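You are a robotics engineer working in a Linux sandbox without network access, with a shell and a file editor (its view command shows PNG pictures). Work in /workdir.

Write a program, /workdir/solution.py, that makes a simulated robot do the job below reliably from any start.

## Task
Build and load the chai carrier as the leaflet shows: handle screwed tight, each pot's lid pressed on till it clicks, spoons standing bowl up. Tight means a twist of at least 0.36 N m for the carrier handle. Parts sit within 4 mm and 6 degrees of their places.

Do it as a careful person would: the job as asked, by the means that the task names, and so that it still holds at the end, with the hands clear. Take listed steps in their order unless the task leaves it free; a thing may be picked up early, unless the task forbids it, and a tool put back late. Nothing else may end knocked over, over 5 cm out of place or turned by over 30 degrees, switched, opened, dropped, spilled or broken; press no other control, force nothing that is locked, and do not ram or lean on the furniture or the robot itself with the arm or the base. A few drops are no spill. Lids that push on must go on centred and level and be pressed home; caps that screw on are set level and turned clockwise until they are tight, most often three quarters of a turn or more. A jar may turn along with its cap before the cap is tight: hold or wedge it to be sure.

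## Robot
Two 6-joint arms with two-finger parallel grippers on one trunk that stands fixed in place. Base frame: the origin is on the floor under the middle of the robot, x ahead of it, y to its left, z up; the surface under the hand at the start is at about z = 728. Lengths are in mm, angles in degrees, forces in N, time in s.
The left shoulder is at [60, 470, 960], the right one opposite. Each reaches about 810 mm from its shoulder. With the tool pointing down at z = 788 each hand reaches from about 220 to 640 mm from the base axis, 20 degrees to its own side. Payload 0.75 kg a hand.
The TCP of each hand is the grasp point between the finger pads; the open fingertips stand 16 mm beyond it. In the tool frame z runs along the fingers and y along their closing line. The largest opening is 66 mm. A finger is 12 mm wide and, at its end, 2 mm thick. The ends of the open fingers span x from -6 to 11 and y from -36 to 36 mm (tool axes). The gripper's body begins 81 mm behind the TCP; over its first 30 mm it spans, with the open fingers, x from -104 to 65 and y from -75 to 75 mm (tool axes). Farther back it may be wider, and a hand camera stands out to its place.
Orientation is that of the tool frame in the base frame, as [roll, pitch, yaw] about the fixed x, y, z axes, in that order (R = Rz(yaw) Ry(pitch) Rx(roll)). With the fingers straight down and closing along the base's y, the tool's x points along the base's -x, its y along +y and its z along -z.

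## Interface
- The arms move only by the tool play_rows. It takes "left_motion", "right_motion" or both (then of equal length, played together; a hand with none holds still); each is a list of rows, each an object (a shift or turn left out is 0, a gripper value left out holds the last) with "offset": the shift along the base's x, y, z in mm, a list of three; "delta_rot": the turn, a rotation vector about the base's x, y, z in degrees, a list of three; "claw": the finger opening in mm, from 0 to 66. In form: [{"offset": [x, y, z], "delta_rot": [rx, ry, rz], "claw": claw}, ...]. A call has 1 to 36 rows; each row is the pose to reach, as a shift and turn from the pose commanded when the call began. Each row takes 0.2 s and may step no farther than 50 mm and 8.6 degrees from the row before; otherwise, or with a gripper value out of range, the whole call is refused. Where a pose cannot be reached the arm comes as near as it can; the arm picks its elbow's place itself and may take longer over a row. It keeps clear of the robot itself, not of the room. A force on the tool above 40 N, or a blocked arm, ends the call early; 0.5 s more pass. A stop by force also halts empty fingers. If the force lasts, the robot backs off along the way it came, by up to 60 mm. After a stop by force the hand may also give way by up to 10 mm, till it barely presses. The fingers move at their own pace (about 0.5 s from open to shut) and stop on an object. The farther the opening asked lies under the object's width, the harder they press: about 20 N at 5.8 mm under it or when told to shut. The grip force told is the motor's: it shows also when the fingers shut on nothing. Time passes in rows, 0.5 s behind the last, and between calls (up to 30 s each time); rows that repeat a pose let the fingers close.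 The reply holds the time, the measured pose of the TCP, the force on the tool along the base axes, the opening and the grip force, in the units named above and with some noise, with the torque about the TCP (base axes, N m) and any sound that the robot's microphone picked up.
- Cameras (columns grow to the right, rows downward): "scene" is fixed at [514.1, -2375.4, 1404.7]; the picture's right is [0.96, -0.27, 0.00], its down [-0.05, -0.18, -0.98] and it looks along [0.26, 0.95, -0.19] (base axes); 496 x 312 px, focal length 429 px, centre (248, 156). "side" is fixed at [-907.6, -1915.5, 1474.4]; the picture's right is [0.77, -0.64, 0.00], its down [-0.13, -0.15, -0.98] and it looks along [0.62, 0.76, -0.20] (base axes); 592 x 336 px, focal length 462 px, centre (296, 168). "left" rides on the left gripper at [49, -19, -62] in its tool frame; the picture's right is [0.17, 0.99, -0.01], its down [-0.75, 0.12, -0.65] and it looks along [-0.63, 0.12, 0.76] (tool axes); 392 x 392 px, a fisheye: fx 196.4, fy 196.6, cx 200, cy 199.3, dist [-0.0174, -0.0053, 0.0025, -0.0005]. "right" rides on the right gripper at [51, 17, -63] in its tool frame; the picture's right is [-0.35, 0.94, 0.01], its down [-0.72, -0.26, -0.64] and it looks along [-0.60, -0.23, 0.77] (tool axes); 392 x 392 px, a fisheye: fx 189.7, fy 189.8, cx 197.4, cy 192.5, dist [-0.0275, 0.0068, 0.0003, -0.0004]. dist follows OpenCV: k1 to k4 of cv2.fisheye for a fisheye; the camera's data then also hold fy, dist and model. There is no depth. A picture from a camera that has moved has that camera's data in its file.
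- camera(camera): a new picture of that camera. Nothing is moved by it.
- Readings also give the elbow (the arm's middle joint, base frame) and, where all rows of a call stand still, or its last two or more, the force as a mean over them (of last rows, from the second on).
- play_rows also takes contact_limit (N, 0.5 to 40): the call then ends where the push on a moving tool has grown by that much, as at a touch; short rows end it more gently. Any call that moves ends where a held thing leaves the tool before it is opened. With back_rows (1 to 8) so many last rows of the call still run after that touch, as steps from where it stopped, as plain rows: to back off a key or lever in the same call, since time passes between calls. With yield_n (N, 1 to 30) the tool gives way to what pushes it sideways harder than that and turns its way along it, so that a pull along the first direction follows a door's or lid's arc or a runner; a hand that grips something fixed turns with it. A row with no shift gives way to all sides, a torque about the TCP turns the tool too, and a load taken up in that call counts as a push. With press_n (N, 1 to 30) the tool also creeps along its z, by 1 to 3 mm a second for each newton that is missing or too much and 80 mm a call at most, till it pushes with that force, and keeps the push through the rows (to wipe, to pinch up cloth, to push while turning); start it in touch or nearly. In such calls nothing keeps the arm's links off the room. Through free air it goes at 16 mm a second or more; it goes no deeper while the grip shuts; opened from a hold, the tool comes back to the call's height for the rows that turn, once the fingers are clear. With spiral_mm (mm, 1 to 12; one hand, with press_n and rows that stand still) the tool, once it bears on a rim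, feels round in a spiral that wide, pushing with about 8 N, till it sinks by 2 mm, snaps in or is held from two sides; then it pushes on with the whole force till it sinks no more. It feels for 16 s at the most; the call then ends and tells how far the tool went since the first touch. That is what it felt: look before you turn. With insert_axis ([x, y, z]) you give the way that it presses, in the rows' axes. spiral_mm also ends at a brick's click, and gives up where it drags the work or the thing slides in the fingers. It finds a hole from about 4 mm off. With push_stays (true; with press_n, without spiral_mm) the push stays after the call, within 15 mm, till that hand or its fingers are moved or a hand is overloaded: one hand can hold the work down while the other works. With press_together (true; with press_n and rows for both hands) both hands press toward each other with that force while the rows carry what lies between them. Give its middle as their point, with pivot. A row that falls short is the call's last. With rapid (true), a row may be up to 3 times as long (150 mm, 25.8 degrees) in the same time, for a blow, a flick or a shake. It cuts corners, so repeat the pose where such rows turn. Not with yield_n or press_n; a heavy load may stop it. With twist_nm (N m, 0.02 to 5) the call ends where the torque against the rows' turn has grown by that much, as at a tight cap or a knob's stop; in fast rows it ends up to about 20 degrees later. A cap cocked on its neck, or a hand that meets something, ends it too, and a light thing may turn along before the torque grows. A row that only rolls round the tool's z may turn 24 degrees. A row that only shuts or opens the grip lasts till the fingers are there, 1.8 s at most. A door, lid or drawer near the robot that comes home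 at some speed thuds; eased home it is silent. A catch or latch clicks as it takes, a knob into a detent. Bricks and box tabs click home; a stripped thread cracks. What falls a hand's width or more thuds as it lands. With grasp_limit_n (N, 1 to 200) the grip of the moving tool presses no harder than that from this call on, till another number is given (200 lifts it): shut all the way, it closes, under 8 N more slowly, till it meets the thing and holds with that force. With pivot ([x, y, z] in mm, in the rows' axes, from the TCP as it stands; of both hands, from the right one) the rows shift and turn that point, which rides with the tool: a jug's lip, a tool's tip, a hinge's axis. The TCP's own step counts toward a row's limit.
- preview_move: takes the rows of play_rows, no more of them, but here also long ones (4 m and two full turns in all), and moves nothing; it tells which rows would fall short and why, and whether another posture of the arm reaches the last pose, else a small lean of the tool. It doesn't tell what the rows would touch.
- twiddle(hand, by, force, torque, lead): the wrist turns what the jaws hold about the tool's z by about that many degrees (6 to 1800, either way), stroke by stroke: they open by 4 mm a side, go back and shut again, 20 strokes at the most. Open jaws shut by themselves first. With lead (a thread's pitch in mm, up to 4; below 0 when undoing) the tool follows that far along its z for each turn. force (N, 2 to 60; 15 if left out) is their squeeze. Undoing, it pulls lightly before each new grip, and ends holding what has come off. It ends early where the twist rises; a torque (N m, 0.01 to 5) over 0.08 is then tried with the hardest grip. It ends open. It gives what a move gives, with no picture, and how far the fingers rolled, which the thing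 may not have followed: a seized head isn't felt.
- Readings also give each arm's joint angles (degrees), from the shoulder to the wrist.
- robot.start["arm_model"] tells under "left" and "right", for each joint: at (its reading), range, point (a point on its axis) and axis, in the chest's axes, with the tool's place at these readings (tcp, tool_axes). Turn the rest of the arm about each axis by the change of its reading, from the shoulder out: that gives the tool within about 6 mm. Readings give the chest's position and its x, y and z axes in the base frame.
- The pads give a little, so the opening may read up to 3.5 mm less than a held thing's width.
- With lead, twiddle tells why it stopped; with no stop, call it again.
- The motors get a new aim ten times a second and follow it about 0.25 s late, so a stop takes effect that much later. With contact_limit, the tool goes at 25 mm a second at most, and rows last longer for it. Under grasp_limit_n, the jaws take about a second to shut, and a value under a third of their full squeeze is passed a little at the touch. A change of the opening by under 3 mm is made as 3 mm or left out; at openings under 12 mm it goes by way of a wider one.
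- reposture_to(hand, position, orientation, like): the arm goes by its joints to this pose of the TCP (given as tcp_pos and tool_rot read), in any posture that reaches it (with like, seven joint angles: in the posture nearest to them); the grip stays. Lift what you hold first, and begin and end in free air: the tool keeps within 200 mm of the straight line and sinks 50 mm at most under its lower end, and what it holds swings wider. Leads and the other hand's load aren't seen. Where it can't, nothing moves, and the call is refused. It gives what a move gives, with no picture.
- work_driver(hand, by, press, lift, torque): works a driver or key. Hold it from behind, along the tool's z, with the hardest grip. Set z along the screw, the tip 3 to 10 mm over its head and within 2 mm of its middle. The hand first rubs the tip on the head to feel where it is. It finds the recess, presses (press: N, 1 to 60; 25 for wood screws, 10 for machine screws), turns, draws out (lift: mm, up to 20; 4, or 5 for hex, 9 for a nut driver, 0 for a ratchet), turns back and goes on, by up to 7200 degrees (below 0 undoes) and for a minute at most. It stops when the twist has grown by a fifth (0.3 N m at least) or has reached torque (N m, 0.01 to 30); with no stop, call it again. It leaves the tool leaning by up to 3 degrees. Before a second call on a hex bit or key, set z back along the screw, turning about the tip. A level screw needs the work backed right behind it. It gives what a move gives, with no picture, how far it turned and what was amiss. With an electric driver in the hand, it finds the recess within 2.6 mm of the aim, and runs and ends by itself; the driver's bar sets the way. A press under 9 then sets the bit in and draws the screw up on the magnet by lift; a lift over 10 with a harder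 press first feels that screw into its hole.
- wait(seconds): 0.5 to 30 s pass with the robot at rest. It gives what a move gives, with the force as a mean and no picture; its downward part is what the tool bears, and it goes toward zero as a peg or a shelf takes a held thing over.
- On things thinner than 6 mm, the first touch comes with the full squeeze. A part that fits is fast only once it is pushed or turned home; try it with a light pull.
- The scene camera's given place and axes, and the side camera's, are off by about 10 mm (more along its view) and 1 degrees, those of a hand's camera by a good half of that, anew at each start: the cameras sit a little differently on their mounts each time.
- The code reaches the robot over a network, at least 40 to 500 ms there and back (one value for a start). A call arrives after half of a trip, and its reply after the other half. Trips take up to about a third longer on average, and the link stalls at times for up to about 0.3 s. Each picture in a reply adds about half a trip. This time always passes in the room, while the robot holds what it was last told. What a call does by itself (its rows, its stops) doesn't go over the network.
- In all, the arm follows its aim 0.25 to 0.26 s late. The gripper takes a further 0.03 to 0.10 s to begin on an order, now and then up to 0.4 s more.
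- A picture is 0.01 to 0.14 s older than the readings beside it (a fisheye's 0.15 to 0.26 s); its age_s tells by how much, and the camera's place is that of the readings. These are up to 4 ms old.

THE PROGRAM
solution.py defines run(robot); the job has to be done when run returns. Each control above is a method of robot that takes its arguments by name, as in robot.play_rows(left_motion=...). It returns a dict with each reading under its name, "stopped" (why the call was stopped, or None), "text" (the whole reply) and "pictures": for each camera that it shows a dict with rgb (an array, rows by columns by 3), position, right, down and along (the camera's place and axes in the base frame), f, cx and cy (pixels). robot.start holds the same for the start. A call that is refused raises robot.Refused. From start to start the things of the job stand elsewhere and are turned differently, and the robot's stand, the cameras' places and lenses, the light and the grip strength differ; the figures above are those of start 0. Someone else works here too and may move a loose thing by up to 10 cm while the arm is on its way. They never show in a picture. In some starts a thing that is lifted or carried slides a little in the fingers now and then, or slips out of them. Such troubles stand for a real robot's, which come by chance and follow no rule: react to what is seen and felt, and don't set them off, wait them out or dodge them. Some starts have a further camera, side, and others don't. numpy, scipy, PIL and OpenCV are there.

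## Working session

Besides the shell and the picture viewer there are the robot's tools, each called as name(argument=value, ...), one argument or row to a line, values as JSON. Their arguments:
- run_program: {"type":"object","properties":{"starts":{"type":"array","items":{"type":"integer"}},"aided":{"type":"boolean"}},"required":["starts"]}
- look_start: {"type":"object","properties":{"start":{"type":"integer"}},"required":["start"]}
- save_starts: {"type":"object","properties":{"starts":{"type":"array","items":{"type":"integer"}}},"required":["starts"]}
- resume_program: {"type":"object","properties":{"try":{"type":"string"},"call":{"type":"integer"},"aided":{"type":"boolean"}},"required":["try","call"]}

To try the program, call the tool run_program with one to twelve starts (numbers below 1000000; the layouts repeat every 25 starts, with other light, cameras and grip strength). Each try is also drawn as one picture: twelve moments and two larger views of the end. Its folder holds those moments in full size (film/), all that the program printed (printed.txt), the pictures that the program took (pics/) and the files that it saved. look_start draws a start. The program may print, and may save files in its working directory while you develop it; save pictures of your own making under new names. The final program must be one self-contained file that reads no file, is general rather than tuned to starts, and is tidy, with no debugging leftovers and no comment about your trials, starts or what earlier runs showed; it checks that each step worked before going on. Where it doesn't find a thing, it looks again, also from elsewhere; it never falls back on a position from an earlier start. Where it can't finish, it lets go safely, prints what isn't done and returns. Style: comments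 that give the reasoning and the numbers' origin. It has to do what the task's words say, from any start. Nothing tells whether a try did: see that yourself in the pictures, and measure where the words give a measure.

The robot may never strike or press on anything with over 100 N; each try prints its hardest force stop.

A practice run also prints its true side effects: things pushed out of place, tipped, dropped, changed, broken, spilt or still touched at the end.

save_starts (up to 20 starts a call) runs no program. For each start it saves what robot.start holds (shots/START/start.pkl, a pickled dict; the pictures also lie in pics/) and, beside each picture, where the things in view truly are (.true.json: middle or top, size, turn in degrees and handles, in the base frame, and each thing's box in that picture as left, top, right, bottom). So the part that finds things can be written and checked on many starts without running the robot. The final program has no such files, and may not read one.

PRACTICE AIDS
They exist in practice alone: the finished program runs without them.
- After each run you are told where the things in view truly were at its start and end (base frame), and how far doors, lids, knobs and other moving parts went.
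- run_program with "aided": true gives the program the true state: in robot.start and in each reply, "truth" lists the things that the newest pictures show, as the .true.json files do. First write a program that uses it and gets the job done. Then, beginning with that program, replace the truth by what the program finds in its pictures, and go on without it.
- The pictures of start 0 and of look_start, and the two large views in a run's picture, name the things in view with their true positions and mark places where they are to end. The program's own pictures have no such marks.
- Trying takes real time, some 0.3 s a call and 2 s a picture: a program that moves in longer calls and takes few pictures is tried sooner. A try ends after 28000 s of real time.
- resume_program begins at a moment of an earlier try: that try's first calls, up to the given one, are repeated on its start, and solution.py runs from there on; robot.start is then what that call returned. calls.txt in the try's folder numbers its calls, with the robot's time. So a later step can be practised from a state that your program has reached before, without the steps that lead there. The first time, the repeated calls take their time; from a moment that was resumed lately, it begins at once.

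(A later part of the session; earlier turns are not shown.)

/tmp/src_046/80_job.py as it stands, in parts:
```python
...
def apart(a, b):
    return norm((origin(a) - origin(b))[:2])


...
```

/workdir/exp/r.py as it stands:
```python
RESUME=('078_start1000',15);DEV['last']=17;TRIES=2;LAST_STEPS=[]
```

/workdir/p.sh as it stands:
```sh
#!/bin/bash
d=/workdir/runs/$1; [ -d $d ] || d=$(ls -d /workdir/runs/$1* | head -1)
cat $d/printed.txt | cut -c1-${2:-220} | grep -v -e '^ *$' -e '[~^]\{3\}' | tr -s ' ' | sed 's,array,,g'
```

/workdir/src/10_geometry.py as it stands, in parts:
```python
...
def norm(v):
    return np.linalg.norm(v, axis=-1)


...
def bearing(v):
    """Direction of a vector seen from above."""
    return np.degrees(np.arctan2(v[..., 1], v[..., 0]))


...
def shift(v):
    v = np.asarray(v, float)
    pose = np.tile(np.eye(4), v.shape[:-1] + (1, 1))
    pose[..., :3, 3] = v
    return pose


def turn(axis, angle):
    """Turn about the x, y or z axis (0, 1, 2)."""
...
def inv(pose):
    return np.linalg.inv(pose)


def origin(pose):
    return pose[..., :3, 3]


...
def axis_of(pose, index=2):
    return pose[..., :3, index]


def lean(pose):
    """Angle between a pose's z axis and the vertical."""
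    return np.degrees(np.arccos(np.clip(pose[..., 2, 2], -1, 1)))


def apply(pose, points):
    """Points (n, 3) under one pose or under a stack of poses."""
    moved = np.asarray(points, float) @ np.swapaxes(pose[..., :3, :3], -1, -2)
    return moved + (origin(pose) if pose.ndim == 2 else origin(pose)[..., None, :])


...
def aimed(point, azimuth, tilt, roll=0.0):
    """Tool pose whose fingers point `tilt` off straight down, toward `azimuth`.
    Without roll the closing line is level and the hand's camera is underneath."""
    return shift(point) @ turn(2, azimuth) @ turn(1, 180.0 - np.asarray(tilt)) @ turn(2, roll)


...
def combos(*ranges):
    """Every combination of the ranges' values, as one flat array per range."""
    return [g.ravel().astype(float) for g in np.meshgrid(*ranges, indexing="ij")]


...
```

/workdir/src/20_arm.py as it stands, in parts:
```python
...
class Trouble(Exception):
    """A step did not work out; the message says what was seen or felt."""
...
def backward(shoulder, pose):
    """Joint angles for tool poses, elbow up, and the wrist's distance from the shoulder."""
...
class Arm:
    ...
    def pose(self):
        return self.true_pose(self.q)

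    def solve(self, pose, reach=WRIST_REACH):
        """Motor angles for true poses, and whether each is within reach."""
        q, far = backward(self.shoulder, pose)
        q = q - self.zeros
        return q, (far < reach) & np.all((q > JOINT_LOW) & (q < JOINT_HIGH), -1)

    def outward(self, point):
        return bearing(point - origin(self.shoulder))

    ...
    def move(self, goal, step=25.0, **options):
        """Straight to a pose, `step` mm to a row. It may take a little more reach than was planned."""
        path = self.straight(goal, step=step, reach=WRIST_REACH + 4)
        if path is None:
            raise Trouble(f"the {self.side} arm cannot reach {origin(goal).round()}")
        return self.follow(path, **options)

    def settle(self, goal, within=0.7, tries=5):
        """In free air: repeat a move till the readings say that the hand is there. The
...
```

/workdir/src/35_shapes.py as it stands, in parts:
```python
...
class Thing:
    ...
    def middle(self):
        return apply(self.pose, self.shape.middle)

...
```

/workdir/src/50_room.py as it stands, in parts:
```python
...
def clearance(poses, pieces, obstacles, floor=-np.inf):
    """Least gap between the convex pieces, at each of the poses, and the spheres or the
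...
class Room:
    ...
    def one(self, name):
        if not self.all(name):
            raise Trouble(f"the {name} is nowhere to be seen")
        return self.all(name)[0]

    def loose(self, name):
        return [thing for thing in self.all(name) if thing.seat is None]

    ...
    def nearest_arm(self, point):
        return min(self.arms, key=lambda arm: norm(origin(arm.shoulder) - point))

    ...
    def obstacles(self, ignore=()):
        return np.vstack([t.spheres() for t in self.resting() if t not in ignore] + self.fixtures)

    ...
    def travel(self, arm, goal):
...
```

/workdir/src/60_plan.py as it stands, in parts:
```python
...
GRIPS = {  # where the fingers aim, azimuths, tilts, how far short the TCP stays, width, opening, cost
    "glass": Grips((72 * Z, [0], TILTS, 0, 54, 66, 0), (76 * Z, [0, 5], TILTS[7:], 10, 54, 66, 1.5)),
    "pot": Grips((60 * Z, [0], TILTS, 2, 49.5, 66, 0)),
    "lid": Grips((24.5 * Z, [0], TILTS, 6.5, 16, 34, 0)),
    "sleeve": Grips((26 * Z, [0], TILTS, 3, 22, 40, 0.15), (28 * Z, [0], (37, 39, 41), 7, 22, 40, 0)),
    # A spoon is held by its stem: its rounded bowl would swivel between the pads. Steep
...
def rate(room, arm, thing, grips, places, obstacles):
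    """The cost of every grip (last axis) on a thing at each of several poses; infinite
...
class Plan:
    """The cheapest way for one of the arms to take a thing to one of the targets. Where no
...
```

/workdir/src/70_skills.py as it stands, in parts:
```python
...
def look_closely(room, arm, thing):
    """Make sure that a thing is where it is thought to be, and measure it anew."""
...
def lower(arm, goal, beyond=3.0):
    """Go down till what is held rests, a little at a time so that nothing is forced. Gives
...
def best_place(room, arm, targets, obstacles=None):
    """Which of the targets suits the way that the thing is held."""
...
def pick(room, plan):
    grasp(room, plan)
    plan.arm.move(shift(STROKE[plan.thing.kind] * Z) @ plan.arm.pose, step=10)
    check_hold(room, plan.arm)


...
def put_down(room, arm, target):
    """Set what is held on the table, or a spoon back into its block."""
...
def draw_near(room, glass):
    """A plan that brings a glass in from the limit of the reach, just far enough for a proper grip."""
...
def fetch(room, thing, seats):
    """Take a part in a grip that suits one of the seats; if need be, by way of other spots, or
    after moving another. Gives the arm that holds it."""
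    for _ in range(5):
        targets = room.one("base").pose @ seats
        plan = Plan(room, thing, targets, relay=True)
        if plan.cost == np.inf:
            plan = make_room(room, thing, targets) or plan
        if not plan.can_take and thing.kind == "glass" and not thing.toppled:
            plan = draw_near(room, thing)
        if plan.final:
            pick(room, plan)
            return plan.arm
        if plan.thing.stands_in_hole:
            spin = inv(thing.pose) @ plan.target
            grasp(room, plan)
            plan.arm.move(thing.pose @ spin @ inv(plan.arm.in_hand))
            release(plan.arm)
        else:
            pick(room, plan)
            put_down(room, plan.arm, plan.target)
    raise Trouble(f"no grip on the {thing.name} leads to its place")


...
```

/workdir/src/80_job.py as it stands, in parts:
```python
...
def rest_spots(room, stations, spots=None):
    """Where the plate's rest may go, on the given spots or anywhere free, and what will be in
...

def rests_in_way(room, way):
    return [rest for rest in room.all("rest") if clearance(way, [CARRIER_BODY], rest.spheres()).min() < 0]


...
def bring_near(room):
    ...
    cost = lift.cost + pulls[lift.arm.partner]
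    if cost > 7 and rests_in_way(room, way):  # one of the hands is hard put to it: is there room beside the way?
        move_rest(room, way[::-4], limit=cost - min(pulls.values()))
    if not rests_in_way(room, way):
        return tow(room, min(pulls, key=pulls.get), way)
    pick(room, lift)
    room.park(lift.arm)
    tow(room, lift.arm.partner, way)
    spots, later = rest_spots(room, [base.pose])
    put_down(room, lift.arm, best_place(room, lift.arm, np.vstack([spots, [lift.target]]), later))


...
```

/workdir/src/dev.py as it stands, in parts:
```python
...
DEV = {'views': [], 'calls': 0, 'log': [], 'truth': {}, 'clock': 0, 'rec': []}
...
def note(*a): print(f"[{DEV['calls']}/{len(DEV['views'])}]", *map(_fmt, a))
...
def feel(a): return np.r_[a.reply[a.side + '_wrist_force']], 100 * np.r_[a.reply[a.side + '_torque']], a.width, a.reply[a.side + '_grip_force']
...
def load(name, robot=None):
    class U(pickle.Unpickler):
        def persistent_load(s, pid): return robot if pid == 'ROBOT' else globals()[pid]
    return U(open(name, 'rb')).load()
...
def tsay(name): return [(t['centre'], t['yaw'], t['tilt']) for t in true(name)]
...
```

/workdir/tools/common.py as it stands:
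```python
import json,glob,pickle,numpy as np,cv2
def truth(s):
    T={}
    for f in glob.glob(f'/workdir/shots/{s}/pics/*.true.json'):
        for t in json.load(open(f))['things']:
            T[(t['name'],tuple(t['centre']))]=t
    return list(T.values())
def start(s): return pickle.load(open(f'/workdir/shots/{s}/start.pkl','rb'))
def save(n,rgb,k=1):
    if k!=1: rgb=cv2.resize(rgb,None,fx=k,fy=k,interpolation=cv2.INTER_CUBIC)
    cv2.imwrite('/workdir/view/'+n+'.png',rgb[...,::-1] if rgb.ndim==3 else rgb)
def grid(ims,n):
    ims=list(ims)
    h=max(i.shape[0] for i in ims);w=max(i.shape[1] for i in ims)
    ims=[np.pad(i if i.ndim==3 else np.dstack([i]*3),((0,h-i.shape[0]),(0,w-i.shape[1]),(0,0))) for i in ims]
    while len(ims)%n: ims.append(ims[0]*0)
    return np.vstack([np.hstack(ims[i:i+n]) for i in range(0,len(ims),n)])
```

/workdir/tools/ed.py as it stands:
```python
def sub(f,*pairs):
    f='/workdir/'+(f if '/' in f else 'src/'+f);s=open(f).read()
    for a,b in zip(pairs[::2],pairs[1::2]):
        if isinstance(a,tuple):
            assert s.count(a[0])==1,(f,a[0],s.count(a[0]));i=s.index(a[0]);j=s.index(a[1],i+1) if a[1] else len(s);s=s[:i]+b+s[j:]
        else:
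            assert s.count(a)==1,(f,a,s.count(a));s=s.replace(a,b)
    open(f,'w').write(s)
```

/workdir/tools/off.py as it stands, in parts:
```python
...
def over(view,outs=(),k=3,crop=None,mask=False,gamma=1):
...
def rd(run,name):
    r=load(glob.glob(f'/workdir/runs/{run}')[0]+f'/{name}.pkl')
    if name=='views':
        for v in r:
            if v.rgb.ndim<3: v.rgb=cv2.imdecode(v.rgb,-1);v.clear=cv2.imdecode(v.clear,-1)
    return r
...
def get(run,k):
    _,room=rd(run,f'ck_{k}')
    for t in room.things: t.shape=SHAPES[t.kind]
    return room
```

```bash
cd /workdir && cat src/20_arm.py; grep -n -B3 -A14 "def finger_pieces" src/*.py
```

```text
# --------------------------------------------------------------------------------------
# The arms.
# --------------------------------------------------------------------------------------
# Link sizes, read off robot.start["arm_model"]: the upper arm is cranked by 60 in 300.
UPPER_ARM = np.array([60.0, 0.0, 300.0])
FOREARM, HAND = 300.0, 199.7
# The wrist reaches 606 from the shoulder; stopping short keeps the elbow clearly bent.
WRIST_REACH = 598.0
# The model's joint ranges, less a margin where the job can spare it. The wrist always stays
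# bent one way, since it has to whirl round to pass through straight.
JOINT_LOW = np.array([-150.0, -60.0, 25.0, -168.0, 9.0, -168.0])
JOINT_HIGH = np.array([150.0, 70.0, 165.0, 168.0, 122.0, 168.0])
JOINT_STIFFNESS = np.array([95, 145, 230, 70, 110, 27])  # N m per radian, from pushes on the table
WIDE_OPEN = 66.0


class Trouble(Exception):
    """A step did not work out; the message says what was seen or felt."""


def forward(shoulder, q):
    """Tool pose for joint angles (..., 6)."""
    q = np.moveaxis(np.asarray(q), -1, 0)
    return (shoulder @ turn(2, q[0]) @ turn(1, q[1]) @ shift(UPPER_ARM) @ turn(1, q[2])
            @ shift(FOREARM * Z) @ turn(2, q[3]) @ turn(1, q[4]) @ turn(2, q[5])
            @ shift(HAND * Z))


def backward(shoulder, pose):
    """Joint angles for tool poses, elbow up, and the wrist's distance from the shoulder."""
    pose = inv(shoulder) @ pose
    wrist = origin(pose) - HAND * axis_of(pose)
    far, upper = norm(wrist), norm(UPPER_ARM)
    crank = np.arctan2(UPPER_ARM[0], UPPER_ARM[2])
    bend = np.arccos(np.clip((far**2 - upper**2 - FOREARM**2) / (2 * upper * FOREARM), -1, 1))
    rise = np.arctan2(FOREARM * np.sin(bend), upper + FOREARM * np.cos(bend))
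    q0 = bearing(wrist)
    q1 = np.degrees(np.arctan2(norm(wrist[..., :2]), wrist[..., 2]) - rise - crank)
    q2 = np.degrees(bend + crank)
    m = turn(1, -q1 - q2) @ turn(2, -q0) @ pose
    q5 = np.degrees(np.arctan2(m[..., 2, 1], -m[..., 2, 0]))
    return np.stack([q0, q1, q2, bearing(axis_of(m)), lean(m), q5], -1), far


def trails(q):
    """Reading minus command of each joint after it has moved down its scale (first row) or
    up it (second row). Measured in free air; the shoulder's share grows as it leans out."""
    out = np.sin(np.radians(q[1]))
    sag = np.array([0, 0.92 + out, 0.42, 0, 0, 0])
    friction = np.array([0.15, 0.92 + 0.52 * out, 0.38, 0.2, 0.26, 0.15])
    return np.array([sag + friction, sag - friction])


class Arm:
    """One arm: turns true poses into rows, and readings into true poses."""

    def __init__(self, robot, side):
        self.robot, self.side, self.partner = robot, side, None
        self.sign = 1 if side == "left" else -1
        start = robot.start
        self.nominal = shift(np.add(start["arm_model"][side]["point"][1], start["chest position"]))
        # What calibration corrects: the shoulder's place, the joints' zeros, the camera.
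        self.shoulder, self.zeros = self.nominal, np.zeros(6)
        self.heard = ""  # the sounds during this arm's moves
        self.read(start)
        self.told_mount = inv(self.reading) @ told_pose(start["pictures"][side])
        self.mount, self.mount_firmness = self.told_mount, np.eye(6)
        self.extra_trail = np.zeros((2, 6))
        self.guess_command()
        self.lens_radius = self.grey = None
        self.held = self.in_hand = self.held_width = None  # the thing in the fingers, its pose and width there
        self.taken_from = self.taken_at = None  # its pose and the hand's when it was taken

    def read(self, reply):
        self.reply = reply
        self.heard += reply.get("heard") or ""
        self.reading = shift(reply[self.side + "_tcp_pos"])
        self.reading[:3, :3] = Rotation.from_euler(
            "xyz", reply[self.side + "_tool_rot"], degrees=True).as_matrix()
        self.width = reply[self.side + "_gripper_width"]
        # The told joint angles come in tenths of a degree, a millimetre at the hand.
        self.q = backward(self.nominal, self.reading)[0]

    def true_pose(self, q):
        return forward(self.shoulder, q + self.zeros)

    @property
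    def pose(self):
        return self.true_pose(self.q)

    def solve(self, pose, reach=WRIST_REACH):
        """Motor angles for true poses, and whether each is within reach."""
        q, far = backward(self.shoulder, pose)
        q = q - self.zeros
        return q, (far < reach) & np.all((q > JOINT_LOW) & (q < JOINT_HIGH), -1)

    def outward(self, point):
        return bearing(point - origin(self.shoulder))

    def play(self, commands, claw=None, **options):
        """Send commanded poses as rows. Tells why the robot stopped early, if it did."""
        poses = [self.command]
        for pose in commands:  # split what exceeds a row's 50 mm or 8.6 degrees
            last, step = poses[-1], untwist(inv(poses[-1]) @ pose)
            parts = int(max(norm(step[:3]) / 48, norm(step[3:]) / 8.2)) + 1
            poses += [between(last, pose, (i + 1) / parts) for i in range(parts)]
        for first in range(1, len(poses), 20):  # 20 rows turn less than half a turn
            chunk, rows = poses[first:first + 20], []
            for pose in chunk:
                rows.append({"offset": (origin(pose) - origin(self.command)).tolist(),
                             "delta_rot": untwist(pose @ inv(self.command))[3:].tolist()})
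                if claw is not None:
                    rows[-1]["claw"] = float(np.clip(claw, 0, WIDE_OPEN))
            self.read(self.robot.play_rows(**{self.side + "_motion": rows}, **options))
            self.command = chunk[-1]
            short = [text for key, text in self.reply.items() if "out of reach" in key]
            for arm in (self, self.partner) if self.reply["stopped"] or short else ():
                arm.guess_command()
            if self.held and self.width < 0.55 * self.held_width:
                raise Trouble(f"the {self.let_go().name} has slipped out of the fingers")
            if self.reply["stopped"] or short:
                return self.reply["stopped"] or short[0]
        return None

    def let_go(self):
        """Count the held thing as standing on its own from now on."""
        thing, self.held = self.held, None
        thing.pose = self.pose @ self.in_hand
        return thing

    def guess_command(self):
        """Rows count from the commanded pose, which is not told. At the start and after a
        stop of either arm it lies about where the arm stands, less its sag."""
        self.command = forward(self.nominal, self.q - trails(self.q).mean(0))
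        self.command_known = False
        self.sense = np.zeros(6)  # the way each joint moved last
        self.effort = 0.0

    def fix_command(self):
        """Make the commanded pose known again by naming it outright."""
        if self.command_known:
            return
        angles = Rotation.from_matrix(self.command[:3, :3]).as_euler("xyz", degrees=True)
        try:
            self.read(self.robot.reposture_to(
                hand=self.side, position=origin(self.command).tolist(), orientation=angles.tolist(),
                like=list(self.reply[self.side + "_joint angles"])))
        except self.robot.Refused:
            return
        self.command_known = not self.reply["stopped"]

    def aim(self):
        return backward(self.nominal, self.command)[0]

    def follow(self, path, effort=0.0, **options):
        """Go along motor angles, each joint aimed ahead by what it is going to trail, and
        by `effort` more. A joint that need not move keeps its aim; nor is it turned back
        through its whole friction for a trifle."""
        self.fix_command()
        at, aim, aims = self.q.copy(), self.aim() - self.effort, []
        for q in path:
            moves = np.abs(q - at + 0.03 * self.sense) > 0.07
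            self.sense[moves] = np.sign(q - at)[moves]
            at[moves] = q[moves]
            aim = np.where(moves, at - np.choose(self.sense > 0, trails(q) + self.extra_trail), aim)
            aims.append(aim + effort)
        self.effort = effort
        # One more row at the end: the arm follows a quarter of a second late.
        return self.play(forward(self.nominal, aims + aims[-1:]), **options)

    def straight(self, goal, start=None, step=25.0, reach=WRIST_REACH):
        """Motor angles along a straight line to a pose, or None where that leaves the reach."""
        path = [self.q if start is None else start]
        begin = self.true_pose(path[0])
        way = untwist(inv(begin) @ goal)
        count = int(max(norm(way[:3]) / step, norm(way[3:]) / min(step / 2, 6))) + 1
        for i in range(count):
            q, ok = self.solve(begin @ twist(way * (i + 1) / count), reach)
            if not ok or np.abs(q - path[-1]).max() > 30:
                return None
            path.append(q)
        return path[1:]

    def move(self, goal, step=25.0, **options):
        """Straight to a pose, `step` mm to a row. It may take a little more reach than was planned."""
        path = self.straight(goal, step=step, reach=WRIST_REACH + 4)
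        if path is None:
            raise Trouble(f"the {self.side} arm cannot reach {origin(goal).round()}")
        return self.follow(path, **options)

    def settle(self, goal, within=0.7, tries=5):
        """In free air: repeat a move till the readings say that the hand is there. The
        motors' aims come in steps, so each try lands anew within about 0.6 mm."""
        wanted = self.solve(goal)[0]
        for _ in range(tries):
            miss, asked = origin(self.pose) - origin(goal), wanted - self.q
            if norm(miss[:2]) < within and abs(miss[2]) < within + 1:
                break
            self.move(goal, step=12.0)
            # Friction differs from place to place: allow for most of what was missed here.
            learnt = 0.5 * np.clip(self.q - wanted, -0.4, 0.4) * np.array([asked < -0.1, asked > 0.1])
            self.extra_trail = np.clip(self.extra_trail + learnt, -0.7, 0.7)

    def grip(self, opening, **options):
        self.play([self.command] * 2, claw=opening, **options)
        return self.width

    def strength(self):
        """How hard the empty fingers can squeeze."""
        opening = self.width
        self.grip(0, grasp_limit_n=200)
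        force = self.reply[self.side + "_grip_force"]
        self.grip(opening)
        return force

    def look(self):
        return View(self, self.robot.camera(camera=self.side)["pictures"][self.side])


src/30_view.py-32-    return cv2.GaussianBlur(np.float32(image), (0, 0), sigma)
src/30_view.py-33-
src/30_view.py-34-
src/30_view.py:35:def finger_pieces(opening, finger=FINGER_FELT):
src/30_view.py-36-    return [(piece + opening / 2 * Y) * [1, side, 1] for side in (1, -1) for piece in finger]
src/30_view.py-37-
src/30_view.py-38-
src/30_view.py-39-def past_deck(eye, points):
src/30_view.py-40-    """Whether lines of sight pass the robot's own deck, whose edge shows at x = 172, z = 840."""
src/30_view.py-41-    way, edge_at = points - eye, np.array([172, 0, 840]) - eye
src/30_view.py-42-    return (edge_at[..., 0] < 0) | (way[..., 2] > edge_at[..., 2]) | (np.cross(way, edge_at)[..., 1] > 0)
src/30_view.py-43-
src/30_view.py-44-
src/30_view.py-45-class View:
src/30_view.py-46-    """A picture of a hand camera with the place that it was taken from."""
src/30_view.py-47-
src/30_view.py-48-    def __init__(self, arm, picture):
src/30_view.py-49-        self.arm, self.rgb, self.opening = arm, np.asarray(picture["rgb"]), arm.width
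```

View /workdir/view/a.png

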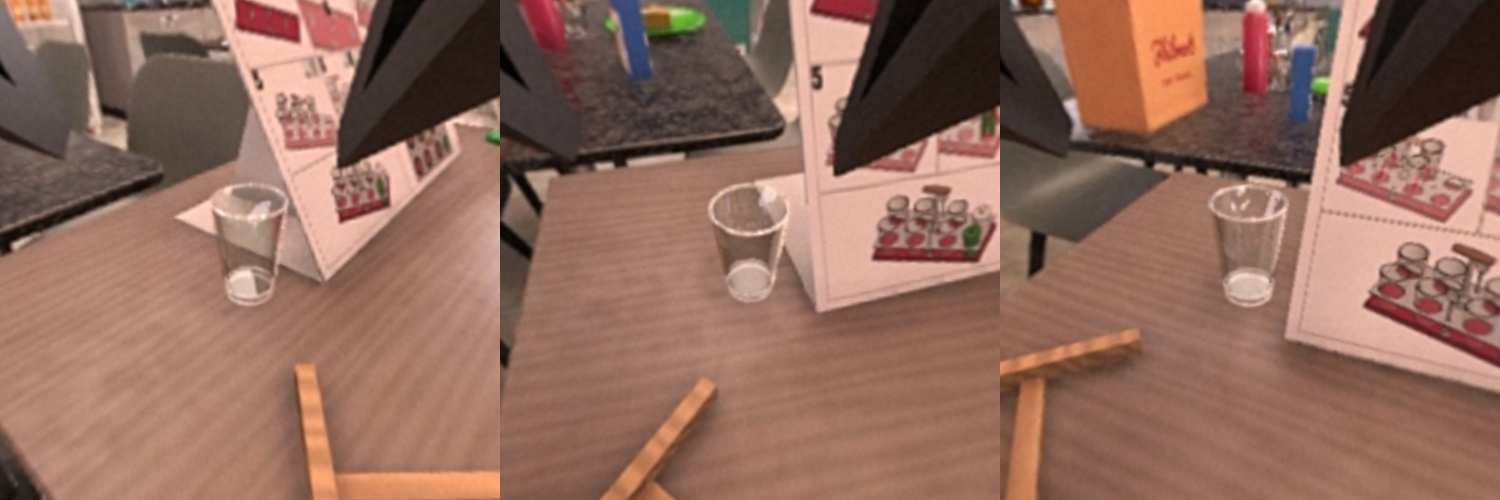

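```bash
cd /workdir/tools; sed -n 1,28p ../src/30_view.py; cat > x.py <<'E'
from off import *
import pickle
print(pickle.load(open(glob.glob('/workdir/shots/*/start.pkl')[0],'rb'))['arm_model']['left']['range'])
run='080_start1021'
for k in (9,10):
  room=get(run,k);g=room.loose('glass')[0];arm=room.arms[0];print(g.middle)
for short in (10,16,22,24):
  for t in range(50,95,4):
    p=aimed(apply(g.pose,78*Z),arm.outward(g.middle),t,180)@shift([-2.5,0,-short]);q,far=backward(arm.shoulder,p);q=q-arm.zeros
    q2=backward(arm.shoulder,p@shift(-48*Z))[0]-arm.zeros;q3=backward(arm.shoulder,shift(52*Z)@p)[0]-arm.zeros
    if far<606 and t<80: print(short,t,'%.1f'%far,q[1:5],q2[1:5],q3[1:5])
E
python3 x.py
```

```text
# --------------------------------------------------------------------------------------
# Pictures, and fitting outlines to them.
# --------------------------------------------------------------------------------------
# Fits of the ring plate put the optical axis this far from the told picture centre.
CENTRE_SHIFT = np.array([0.5, 1.0])
# One finger with the jaws shut, in tool axes, as two convex pieces (triangulated from the
# hand cameras): the wedge that ends in the 12 mm tip, and the knuckle behind it.
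FINGER_SEEN = [np.vstack([box((8.1, -3.7), (0, 2.6), [16]), box((19, -5), (3.5, 26), [-38])]),
               np.array([[x, y, z] for y in (3.5, 28) for x, z in
                         ((-5, -38), (19, -38), (24, -44), (24, -52), (17, -75), (-18, -75), (-6, -54))])]
# To the touch it is bulkier: its back runs straight from the tip to its slide on the rail.
FINGER_FELT = [np.vstack(FINGER_SEEN + [box((-31, 25), (3.5, 40), [-76])])]
STEP, RIDGE = 0, 1  # an outline shows as a change of colour, or as a thin bright line


def told_pose(picture):
    pose = shift(picture["position"])
    pose[:3, :3] = Rotation.from_matrix(
        np.c_[picture["right"], picture["down"], picture["along"]]).as_matrix()
    return pose


def sample(image, pixels):
    """Image values at pixel positions (..., 2); zero outside the image."""
    flat = np.float32(pixels).reshape(-1, 2)
    padded = np.pad(flat, ((0, -len(flat) % 1024 or 1024), (0, 0))).reshape(-1, 1024, 2)
    values = cv2.remap(image, padded, None, cv2.INTER_LINEAR)
    return values.reshape(-1, *image.shape[2:])[:len(flat)].reshape(pixels.shape[:-1] + image.shape[2:])
[[-175.0, 175.0], [-104.0, 70.0], [0.0, 0.0], [2.0, 178.0], [-175.0, 175.0], [-105.0, 126.0], [-175.0, 175.0]]
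[778.81 142.14 760.48]
[778.07 142.27 761.51]
10 66 604.6 [82.36 19.23 -0.1  15.01] [ 62.21  57.17 179.13   8.  ] [73.13 27.92 -0.05 15.55]
10 70 601.3 [80.49 25.74  0.16  6.36] [ 62.97  59.27 179.51  14.86] [71.91 33.09  0.2   7.6 ]
10 74 599.4 [ 80.54  28.43 179.37   5.6 ] [ 64.21  60.48 179.62  21.31] [ 71.8   36.09 178.76   4.51]
10 78 598.9 [  81.6    29.12 -180.32   11.34] [  65.9    60.84 -180.32   27.36] [ 72.44  37.65 179.58  10.7 ]
16 62 603.6 [79.63 21.67 -0.1  19.3 ] [60.39 56.86  4.92  3.35] [71.85 27.4  -0.09 21.35]
16 66 598.8 [77.28 29.16  0.04 10.15] [ 60.68  59.88 179.23   9.18] [69.82 34.18  0.03 12.59]
16 70 595.4 [76.8  32.97  8.06  2.83] [ 61.51  61.95 179.53  16.08] [69.16 38.32  0.73  5.12]
16 74 593.4 [ 77.28  34.92 179.53   8.81] [ 62.83  63.14 179.63  22.59] [ 69.32  40.89 179.26   6.83]
16 78 592.9 [  78.47   35.44 -180.32   14.53] [  64.59   63.49 -180.32   28.7 ] [ 70.1   42.26 179.6   12.98]
22 58 604.3 [78.92 19.95 -0.13 25.73] [59.11 55.45  0.32 10.04] [71.92 24.11 -0.12 28.56]
22 62 598.0 [75.22 30.14 -0.03 15.24] [ 58.85  59.48 168.45   2.96] [68.53 33.57 -0.04 18.49]
22 66 593.1 [74.1  35.25  0.27  7.24] [ 59.22  62.46 179.29  10.29] [67.19 39.06  0.14 10.34]
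22 70 589.6 [ 74.05  38.31 178.89   4.98] [ 60.12  64.5  179.54  17.24] [66.83 42.69  5.39  3.08]
22 74 587.5 [ 74.72  39.97 179.57  11.31] [ 61.51  65.68 179.63  23.81] [ 67.17  45.02 179.39   8.8 ]
22 78 586.9 [  76.     40.43 -180.32   17.05] [  63.34   66.03 -180.32   29.99] [ 68.06  46.28 179.61  14.96]
24 58 602.6 [76.96 23.72 -0.11 23.91] [58.57 56.32  0.35  9.7 ] [70.51 26.76 -0.11 27.33]
24 62 596.2 [74.13 32.2  -0.01 14.27] [ 58.35  60.33 173.99   3.3 ] [67.6  35.28 -0.03 17.72]
24 66 591.2 [73.2  36.96  0.4   6.44] [ 58.74  63.29 179.3   10.65] [66.41 40.5   0.18  9.69]
24 70 587.6 [ 73.24  39.88 179.08   5.73] [ 59.67  65.32 179.54  17.61] [ 66.12  44.01 162.22   2.76]
24 74 585.5 [ 73.96  41.47 179.58  12.05] [ 61.08  66.5  179.63  24.2 ] [ 66.5   46.29 179.41   9.41]
24 78 584.9 [  75.27   41.91 -180.32   17.8 ] [  62.93   66.85 -180.32   30.4 ] [ 67.43  47.53 179.61  15.57]
```

```bash
cd /workdir/tools; cat > x.py <<'E'
from off import *
import off
for run,k in (('080_start1021',9),('074_start246',9)):
  try: room=get(run,k)
  except Exception as e: print(run,e);continue
  glass=max(room.loose('glass'),key=lambda g:g.middle[0]);rest=room.one('rest');arm=room.nearest_arm(glass.middle)
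  print(glass.middle,rest.middle,bearing(axis_of(rest.pose,0)),arm.outward(glass.middle),[(t.name,t.middle) for t in room.things if norm(t.middle-glass.middle)<300])
  way,side,end=combos(np.arange(-70,71,10),(43,-43),(0,180))
  axes=shift([*glass.middle[:2],room.table])@turn(2,arm.outward(glass.middle)+way)
  spots=axes@shift(-46*X-np.outer(side,Y))@turn(2,end)
  others=room.obstacles([rest,glass])
  gaps=np.min([clearance(shift(-far*axis_of(axes,0))@spots,rest.shape.pieces,others) for far in (0,30,60,90,120)],0)
  up=clearance(shift(90*Z)@spots,rest.shape.pieces,others)
  G=GRIPS['rest']
  pl=rate(room,arm,rest,G,spots,room.obstacles([rest]))+G.costs/2
  tk=rate(room,arm,rest,G,rest.pose[None],room.obstacles([rest]))[0]+G.costs/2
  print('take',np.isfinite(tk).sum(),len(tk))
  for i in range(len(spots)):
    if np.isfinite(pl[i]).any(): j=(pl[i]+tk).argmin();print(way[i],side[i],end[i],'gap %.0f %.0f'%(gaps[i],up[i]),np.isfinite(pl[i]).sum(),'%.1f %.1f'%(pl[i].min(),(pl[i]+tk).min()),origin(G.poses[j]),round(180-lean(G.poses[j])))
E
python3 x.py; ls /workdir/runs | grep -e 246
```

```text
[778.81 142.14 760.48] [582.69 205.36 726.54] -144.62386609347922 -24.652914420455105 [('leaflet', array([ 768.91, -111.51,  859.52])), ('glass', array([778.81, 142.14, 760.48])), ('rest', array([582.69, 205.36, 726.54]))]
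take 112 416
-70.0 43.0 0.0 gap -11 -13 18 16.7 17.7 [-89.   -47.02  19.12] 28
-70.0 43.0 180.0 gap -11 -13 18 16.7 inf [89.  47.5 19. ] 0
-60.0 43.0 0.0 gap -11 -15 24 16.6 17.6 [-89.   -46.38  19.24] 24
-60.0 43.0 180.0 gap -11 -15 24 16.6 inf [89.  47.5 19. ] 0
-50.0 43.0 0.0 gap -6 -15 25 9.4 10.4 [-89.   -46.38  19.24] 24
-50.0 43.0 180.0 gap -6 -15 25 9.4 inf [89.  47.5 19. ] 0
-40.0 43.0 0.0 gap -11 -13 23 16.7 17.7 [-89.   -47.02  19.12] 28
-40.0 43.0 180.0 gap -11 -13 23 16.7 inf [89.  47.5 19. ] 0
40.0 -43.0 0.0 gap -7 30 24 1.9 inf [89.  47.5 19. ] 0
40.0 -43.0 180.0 gap -7 30 24 1.9 3.2 [ 89.   -46.38  19.24] 24
50.0 -43.0 0.0 gap -6 30 25 1.7 inf [89.  47.5 19. ] 0
50.0 -43.0 180.0 gap -6 30 25 1.7 3.0 [ 89.   -46.38  19.24] 24
60.0 -43.0 0.0 gap -8 30 24 1.7 inf [89.  47.5 19. ] 0
60.0 -43.0 180.0 gap -8 30 24 1.7 3.0 [ 89.   -46.38  19.24] 24
70.0 -43.0 0.0 gap -11 30 18 1.9 inf [89.  47.5 19. ] 0
70.0 -43.0 180.0 gap -11 30 18 1.9 3.3 [ 89.   -47.02  19.12] 28
[950.93 303.55 748.32] [595.86 -18.07 729.96] -109.92109265594226 -10.657126766964389 [('glass', array([950.93, 303.55, 748.32]))]
take 4 416
074_start246
076_start246
077_start246
```

```bash
cd /workdir/tools && cp -r ../src ../src_bak_080 && cat > e.py <<'E'
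from ed import *
sub('70_skills.py',
'''        if not plan.can_take and thing.kind == "glass" and not thing.toppled:
            plan = draw_near(room, thing)
''','''        if not plan.can_take and thing.kind == "glass" and not thing.toppled:
            if rake_in(room, thing):
                continue
            plan = draw_near(room, thing)
''')
sub('80_job.py',
'''def rests_in_way(room, way):''','''def lay_rest_aside(room, arm, fallback):
    spots, later = rest_spots(room, [room.one("base").pose])
    put_down(room, arm, best_place(room, arm, np.vstack([spots, [fallback]]), later))


def rake_plan(room, glass, pull):
    """A plan that sets the rest down round a glass, 12 mm clear of its rim, with room to be pulled."""
    rest, arm = room.one("rest"), room.nearest_arm(glass.middle)
    way, side, end = combos(np.arange(-60, 61, 10), (46, -46), (0, 180))
    axes = shift([*glass.middle[:2], room.table]) @ turn(2, arm.outward(glass.middle) + way)
    stages = [axes @ shift(step - 42 * X - np.outer(side, Y)) @ turn(2, end) for step in (0 * Z, 100 * Z, -pull / 2 * X, -pull * X)]
    gaps = np.min([clearance(stage, rest.shape.pieces, room.obstacles([rest, glass])) for stage in stages], 0)
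    return Plan(room, rest, stages[0][gaps > 5], [arm])


def rake_in(room, glass):
    """Draw in a glass that is beyond the fingers' reach, with an end bar of the plate's rest set
    down behind its foot: pulled so low down, it slides and does not tip. Tells whether it could."""
    if apart(glass.pose, room.nearest_arm(glass.middle).shoulder) < 720:  # then it is hemmed in, not too far
        return False
    for pull in (90, 70, 50):
        plan = rake_plan(room, glass, pull)
        if plan.cost < np.inf:
            break
    else:
        return False
    arm, before = plan.arm, glass.middle
    inward = -np.sign(apply(inv(plan.target), glass.middle)[0]) * axis_of(plan.target, 0)
    pick(room, plan)
    goal = plan.target @ inv(arm.in_hand)
    room.travel(arm, arm.solve(shift(100 * Z) @ goal)[0])
    room.in_work = glass
    look_closely(room, arm, glass)
    goal = shift((glass.middle - before) * [1, 1, 0]) @ goal
    arm.settle(shift(95 * Z) @ goal, within=1.5)
    if lower(arm, goal, 0) > 10:
        raise Trouble("the rest does not get down behind the glass")
    for step in (pull * inward, (pull - 18) * inward, (pull - 18) * inward + 100 * Z):
        arm.move(shift(step + 2 * Z) @ goal, step=6)
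        note('RAKE', origin(arm.pose) - origin(goal) - step, tsay('glass')[-1:], *feel(arm))  #DEV
    glass.pose = shift((pull - 18) * inward) @ glass.pose  # the bar met its foot after 18 mm
    lay_rest_aside(room, arm, arm.taken_from)
    return True


def rests_in_way(room, way):''',
'''    spots, later = rest_spots(room, [base.pose])
    put_down(room, lift.arm, best_place(room, lift.arm, np.vstack([spots, [lift.target]]), later))
''','''    lay_rest_aside(room, lift.arm, lift.target)
''')
E
python3 e.py; cat > x.py <<'E'
from off import *
for run,k in (('080_start1021',9),('074_start246',4),('074_start246',7),('074_start246',8),('077_start246',8),('077_start246',9)):
  try: room=get(run,k)
  except Exception as e: print(run,e);continue
  glass=max(room.loose('glass'),key=lambda g:g.middle[0])
  for pull in (90,70,50):
    p=rake_plan(room,glass,pull);print(run,k,len(room.loose('glass')),glass.middle,apart(glass.pose,room.arms[0].shoulder),room.one('rest').middle,pull,p.cost,p.can_take)
E
python3 x.py; cd ..;  echo "RESUME=('080_start1021',9);DEV['last']=11;TRIES=2;LAST_STEPS=[]" > exp/r.py; ./build.sh exp/r.py
```

```text
080_start1021 9 1 [778.81 142.14 760.48] 792.4497114188708 [582.69 205.36 726.54] 90 inf True
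080_start1021 9 1 [778.81 142.14 760.48] 792.4497114188708 [582.69 205.36 726.54] 70 2.6497660924375026 True
080_start1021 9 1 [778.81 142.14 760.48] 792.4497114188708 [582.69 205.36 726.54] 50 2.6497660924375026 True
074_start246 4 6 [789.22 243.05 764.83] 765.3583925365967 [595.25 -17.35 729.19] 90 inf True
074_start246 4 6 [789.22 243.05 764.83] 765.3583925365967 [595.25 -17.35 729.19] 70 inf True
074_start246 4 6 [789.22 243.05 764.83] 765.3583925365967 [595.25 -17.35 729.19] 50 inf True
074_start246 7 3 [950.93 303.55 748.32] 868.2394895716767 [595.86 -18.07 729.96] 90 inf True
074_start246 7 3 [950.93 303.55 748.32] 868.2394895716767 [595.86 -18.07 729.96] 70 inf True
074_start246 7 3 [950.93 303.55 748.32] 868.2394895716767 [595.86 -18.07 729.96] 50 inf True
074_start246 8 2 [950.93 303.55 748.32] 868.2394895716767 [595.86 -18.07 729.96] 90 inf True
074_start246 8 2 [950.93 303.55 748.32] 868.2394895716767 [595.86 -18.07 729.96] 70 inf True
074_start246 8 2 [950.93 303.55 748.32] 868.2394895716767 [595.86 -18.07 729.96] 50 inf True
077_start246 [Errno 2] No such file or directory: '/workdir/runs/077_start246/ck_8.pkl'
077_start246 [Errno 2] No such file or directory: '/workdir/runs/077_start246/ck_9.pkl'
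```

resume_program(
  try="080_start1021",
  call=598,
  aided=true,
)

```text
start 1021: the program ran to its end; ended at 1345 s after 76 calls; force stops 0; side effects: none; picture: runs/081_start1021/film.png
truly, at the start (base frame, mm): carrier base middle [588.0, -49.0, 748.0], turned -100.0 degrees; spacer sleeve middle [285.0, -442.0, 737.0], turned 95.0 degrees; ring plate middle [395.0, -22.0, 737.0], turned 64.0 degrees; cutting glass middle [421.0, 232.0, 762.0], turned 120.0 degrees; cutting glass middle [348.0, 328.0, 762.0], turned -55.0 degrees; cutting glass middle [615.0, 165.0, 762.0], turned 84.0 degrees; cutting glass middle [490.0, 312.0, 762.0], turned -165.0 degrees; cutting glass middle [773.0, 147.0, 762.0], turned -82.0 degrees; cutting glass middle [723.0, 265.0, 762.0], turned -8.0 degrees; white sugar pot middle [509.0, -276.0, 755.0], turned -17.0 degrees; green fennel pot middle [432.0, -308.0, 755.0], turned 58.0 degrees; stirring spoon middle [308.0, -285.0, 786.0], turned -97.0 degrees; stirring spoon middle [301.0, -327.0, 786.0], turned 22.0 degrees; carrier handle middle [431.0, -380.0, 732.0], turned 87.0 degrees; white pot lid middle [608.0, -308.0, 733.0], turned -35.0 degrees; green pot lid middle [647.0, -422.0, 733.0], turned 5.0 degrees
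truly, at the end (base frame, mm): carrier base middle [396.0, -33.0, 748.0], turned -99.0 degrees; ring plate middle [397.0, -33.0, 760.0], turned 81.0 degrees; cutting glass middle [349.0, -77.0, 767.0], turned 50.0 degrees; cutting glass middle [365.0, 25.0, 767.0], turned 125.0 degrees; cutting glass middle [430.0, -89.0, 767.0], turned -145.0 degrees; cutting glass middle [444.0, 9.0, 767.0], turned -114.0 degrees; cutting glass middle [377.0, 101.0, 767.0], turned -143.0 degrees; cutting glass middle [455.0, 88.0, 767.0], turned -108.0 degrees; white sugar pot middle [509.0, -276.0, 755.0], turned -17.0 degrees; green fennel pot middle [432.0, -308.0, 755.0], turned 58.0 degrees; stirring spoon middle [308.0, -285.0, 786.0], turned -97.0 degrees; stirring spoon middle [301.0, -327.0, 786.0], turned 22.0 degrees; carrier handle middle [396.0, -33.0, 832.0], turned -166.0 degrees; white pot lid middle [608.0, -308.0, 733.0], turned -35.0 degrees; green pot lid middle [647.0, -422.0, 733.0], turned 5.0 degrees; plate rest middle [629.0, 232.0, 728.0], turned 171.0 degrees
```

```bash
cd /workdir && ./p.sh 081_start1021 170 | grep -v "near\|over\|enter"; ./p.sh 074_start246 | grep -n "CHECKPOINT"; ls runs/076_start246 runs/077_start246 | grep ck; ./p.sh 076_start246 | grep "CHECKPOINT\|PLAN"; ./p.sh 077_start246 | grep "CHECKPOINT\|PLAN"
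```

```text
[599/0] PLAN rest left True 2.65 24.0 24.0 [ 89. -46.4 19.2] [721.2 165.7 719.1]
[601/1] seen rest 2.18 [-0.4 1. -0.2 -0. 0. -0.1]
[603/1] at [-0.8 -0.6 -0.6 -0. -0. -0.1]
[604/1] width 10.8 [-1.6 -1.4 -0.4 0.2 -0.2 0. ]
[606/2] hold rest 0.9 78 [-0.8 0.3 -0.8 0.3 -0. 0.1] 10.8
[609/3] seen glass 2.01 [ 0.6 0.3 0. -0. 0. -0. ]
[618/3] !!MOVED cutting glass [773.0, 147.0, 762.0] [728.0, 127.0, 762.0] 0 hands [175, 699]
[618/3] RAKE [ 0.5 -0.5 2.5] [([455.0, 88.0, 767.0], -108.0, 0)] [17.8 -8.8 -8. ] [ 15. 34. -15.] 10.8 33.5
[619/3] RAKE [0. 0.8 1.2] [([455.0, 88.0, 767.0], -108.0, 0)] [-16.3 7.5 3.9] [-14. -28. 15.] 10.8 33.1
[620/3] RAKE [-0.9 0.6 -1.1] [([455.0, 88.0, 767.0], -108.0, 0)] [-1.1 0.5 -6.9] [-17. -20. 12.] 10.8 33.2
[622/4] hold rest 0.87 78 [-0.8 0.4 -0.7 0.3 -0.3 0. ] 10.8
[624/4] put [ 0.9 -0.4 -1. ]
[627/5] seen rest 2.34 [ 0.8 -0.6 -0.9 -0. 0. -0.1]
[628/5] PLAN glass left True 7.61 70.03 70.0 [-8. 2.9 81.8] [382.1 98.4 723.8]
[631/6] seen glass 1.71 [ 0.6 3.8 0.7 -0. 0. -0.1]
[633/6] at [ 0.9 -0.9 0.5 -0. 0.2 0.1]
[634/6] width 54.6 [ 1. -0.8 0.7 0.2 0.2 -0.3]
[636/7] hold glass 0.75 95 [-0.5 1.2 0.2 -0. 0. 0. ] 54.6
[640/8] hold glass 0.72 93 [-0. 0.5 0.6 -0. 0. 0. ] 54.6
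[640/8] carrier 0.63 308 [-0.8 0.5 1.2 -0.4 0.1 -0.1]
[654/8] down True [-0. 0.9 1. ] [(([-129.4, -39.7]), 5.0, 0)]
[657/9] carrier 0.64 246 [-0.4 0.2 1.4 -0.3 0. 0.2]
[657/9] INSPECT glass 1.71 1.77 0.75 [-0.1 -0.2 0.5] 0.61 [(([-129.4, -39.7]), 5.0, 0)]
[657/9] CHECKPOINT 10 clock 1283.2
[658/9] PLAN rest left True 1.17 16.02 16.0 [ 89. -24.1 19.3] [634.4 230.9 719.1]
[661/10] seen rest 2.16 [ 0.4 -0.3 -0. -0. -0. -0.2]
[663/10] at [-0.2 0.1 0.4 -0.2 -0. -0.1]
[664/10] width 10.8 [-1.4 0.6 0.1 -0.3 -0.4 -0.2]
[666/11] hold rest 0.94 90 [-1.1 0.3 -0.4 0. -0.9 -0.1] 10.8
[669/12] hold rest 0.85 91 [-0.8 0.6 -0.3 0.2 -1.7 0. ] 10.8
[671/12] put [ 1.1 -0.4 -0.8]
[674/13] seen rest 2.2 [ 0.8 -1.6 -0.6 -0. 0. -0. ]
[674/13] CHECKPOINT 11 clock 1344.2
real 194 MB 592 cpu 67
7:[84/38] CHECKPOINT 0 clock 155.4
29:[130/46] CHECKPOINT 1 clock 258.6
53:[195/63] CHECKPOINT 2 clock 362.4
69:[240/71] CHECKPOINT 3 clock 460.1
106:[453/78] CHECKPOINT 4 clock 743.4
137:[553/108] CHECKPOINT 5 clock 948.8
150:[582/112] CHECKPOINT 6 clock 998.0
163:[613/116] CHECKPOINT 7 clock 1047.9
176:[645/120] CHECKPOINT 8 clock 1095.6
189:[673/124] CHECKPOINT 9 clock 1139.9
241:[919/203] CHECKPOINT 10 clock 1626.5
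242:[919/203] CHECKPOINT 11 clock 1626.5
ck_10.pkl
ck_5.pkl
ck_6.pkl
ck_7.pkl
ck_8.pkl
ck_9.pkl
ck_10.pkl
[456/0] PLAN glass left False 4.44 20.99 21.0 [ 2.2 -0.8 72.9] [517.2 21.2 722.1]
[474/4] PLAN glass right True 1.2 35.0 34.99 [ 0. 2. 73.4] [440.7 26.8 726.6]
[496/8] CHECKPOINT 5 clock 824.2
[499/8] PLAN glass left True 1.22 13.99 14.0 [ 1.9 -1.6 71.4] [361.2 34.1 726.9]
[522/12] CHECKPOINT 6 clock 868.1
[523/12] PLAN glass left True 0.8 21.0 21.0 [ 0.8 -2.2 71.1] [448.8 127.4 726.8]
[551/16] CHECKPOINT 7 clock 912.9
[552/16] PLAN glass left True 0.7 21.0 21.0 [ 2.3 -0.4 71.1] [369.4 134. 726.9]
[578/20] CHECKPOINT 8 clock 954.2
[579/20] PLAN glass left True 1.25 35.0 35.0 [ 2. -0.4 73.4] [454.7 205.9 727.2]
[610/24] CHECKPOINT 9 clock 1003.7
[778/96] PLAN rest right True 2.11 12.03 12.0 [ 89. -49.3 18.3] [ 478.6 -265.1 722.1]
[845/104] PLAN rest right True 1.22 4.01 4.0 [ 89. -22.1 19.2] [408. 74.5 722.1]
[862/108] CHECKPOINT 10 clock 1486.5
[611/0] PLAN glass left False 18.73 58.05 58.05 [-11.9 5.8 83.3] [703.3 269.9 722.3]
[629/4] PLAN glass left True 1.64 35.02 35.0 [-1.6 -1.3 70.6] [375.7 211. 728. ]
[657/8] CHECKPOINT 10 clock 1087.3
```

```bash
cd /workdir/tools && cat > x.py <<'E'
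from off import *
V=rd('081_start1021','views');save('a',grid([over(v,k=1) for v in V[:8]],4))
E
python3 x.py
```

```text
(no output)
```

View /workdir/view/a.png

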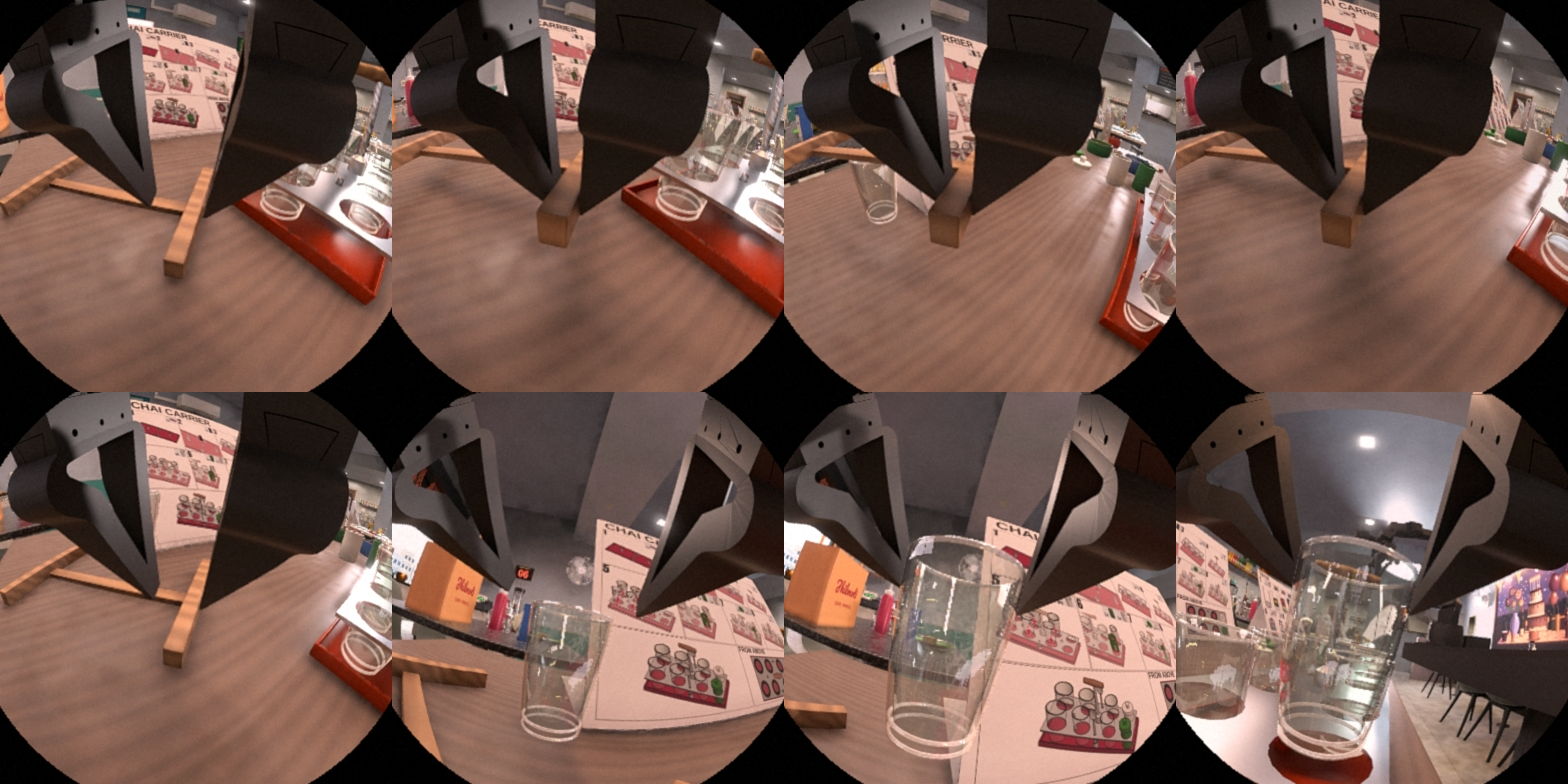

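```bash
cd /workdir/tools && cat > e.py <<'E'
from ed import *
sub('80_job.py',
'''    return Plan(room, rest, stages[0][gaps > 5], [arm])
''','''    return Plan(room, rest, stages[0][gaps > 5], relay=True)
''',
'''    pick(room, plan)
    goal = plan.target @ inv(arm.in_hand)
''','''    pick(room, plan)
    if not plan.final:  # the rest first has to lie otherwise
        put_down(room, arm, plan.target)
        return True
    goal = plan.target @ inv(arm.in_hand)
''')
E
python3 e.py; cat > x.py <<'E'
from off import *
import off
runs=[f.split('/')[-2] for f in sorted(glob.glob('/workdir/runs/0[5-8]*/ck_9.pkl')) if int(f.split('/')[-2].split('start')[1])%25==21]
for run in runs:
  room=get(run,9);room.failed=[]
  glass=room.loose('glass')[0];arm=room.arms[0]
  r0=get(run,0) if os.path.exists(f'/workdir/runs/{run}/ck_0.pkl') else room
  glass.pose=max([g for g in r0.loose('glass')],key=lambda g:apart(g.pose,arm.shoulder)).pose
  d=apart(glass.pose,arm.shoulder)
  for pull in (90,70,50):
    t=time.time();p=rake_plan(room,glass,pull);print(run,glass.middle,round(d),room.one('rest').middle,pull,'%.1f'%p.cost,p.final,p.arm.side,'%.0fs'%(time.time()-t),'tips %.1f'%draw_near(room,glass).cost,flush=True)
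    if p.cost<np.inf: break
E
python3 x.py
```

```text
067_start221 [789.26 243.1  774.84] 765 [576.37  -5.75 740.91] 90 inf True left 10s tips 15.5
067_start221 [789.26 243.1  774.84] 765 [576.37  -5.75 740.91] 70 8.7 False left 10s tips 15.5
074_start246 [789.22 243.05 764.83] 765 [595.86 -18.07 729.96] 90 inf True left 10s tips 18.7
074_start246 [789.22 243.05 764.83] 765 [595.86 -18.07 729.96] 70 8.1 False left 10s tips 18.7
076_start246 [789.22 243.05 764.83] 765 [595.25 -17.35 729.19] 90 inf True left 10s tips 18.7
076_start246 [789.22 243.05 764.83] 765 [595.25 -17.35 729.19] 70 8.2 False left 10s tips 18.7
080_start1021 [778.81 142.14 760.48] 792 [582.69 205.36 726.54] 90 inf True left 8s tips inf
080_start1021 [778.81 142.14 760.48] 792 [582.69 205.36 726.54] 70 2.6 True left 0s tips inf
```

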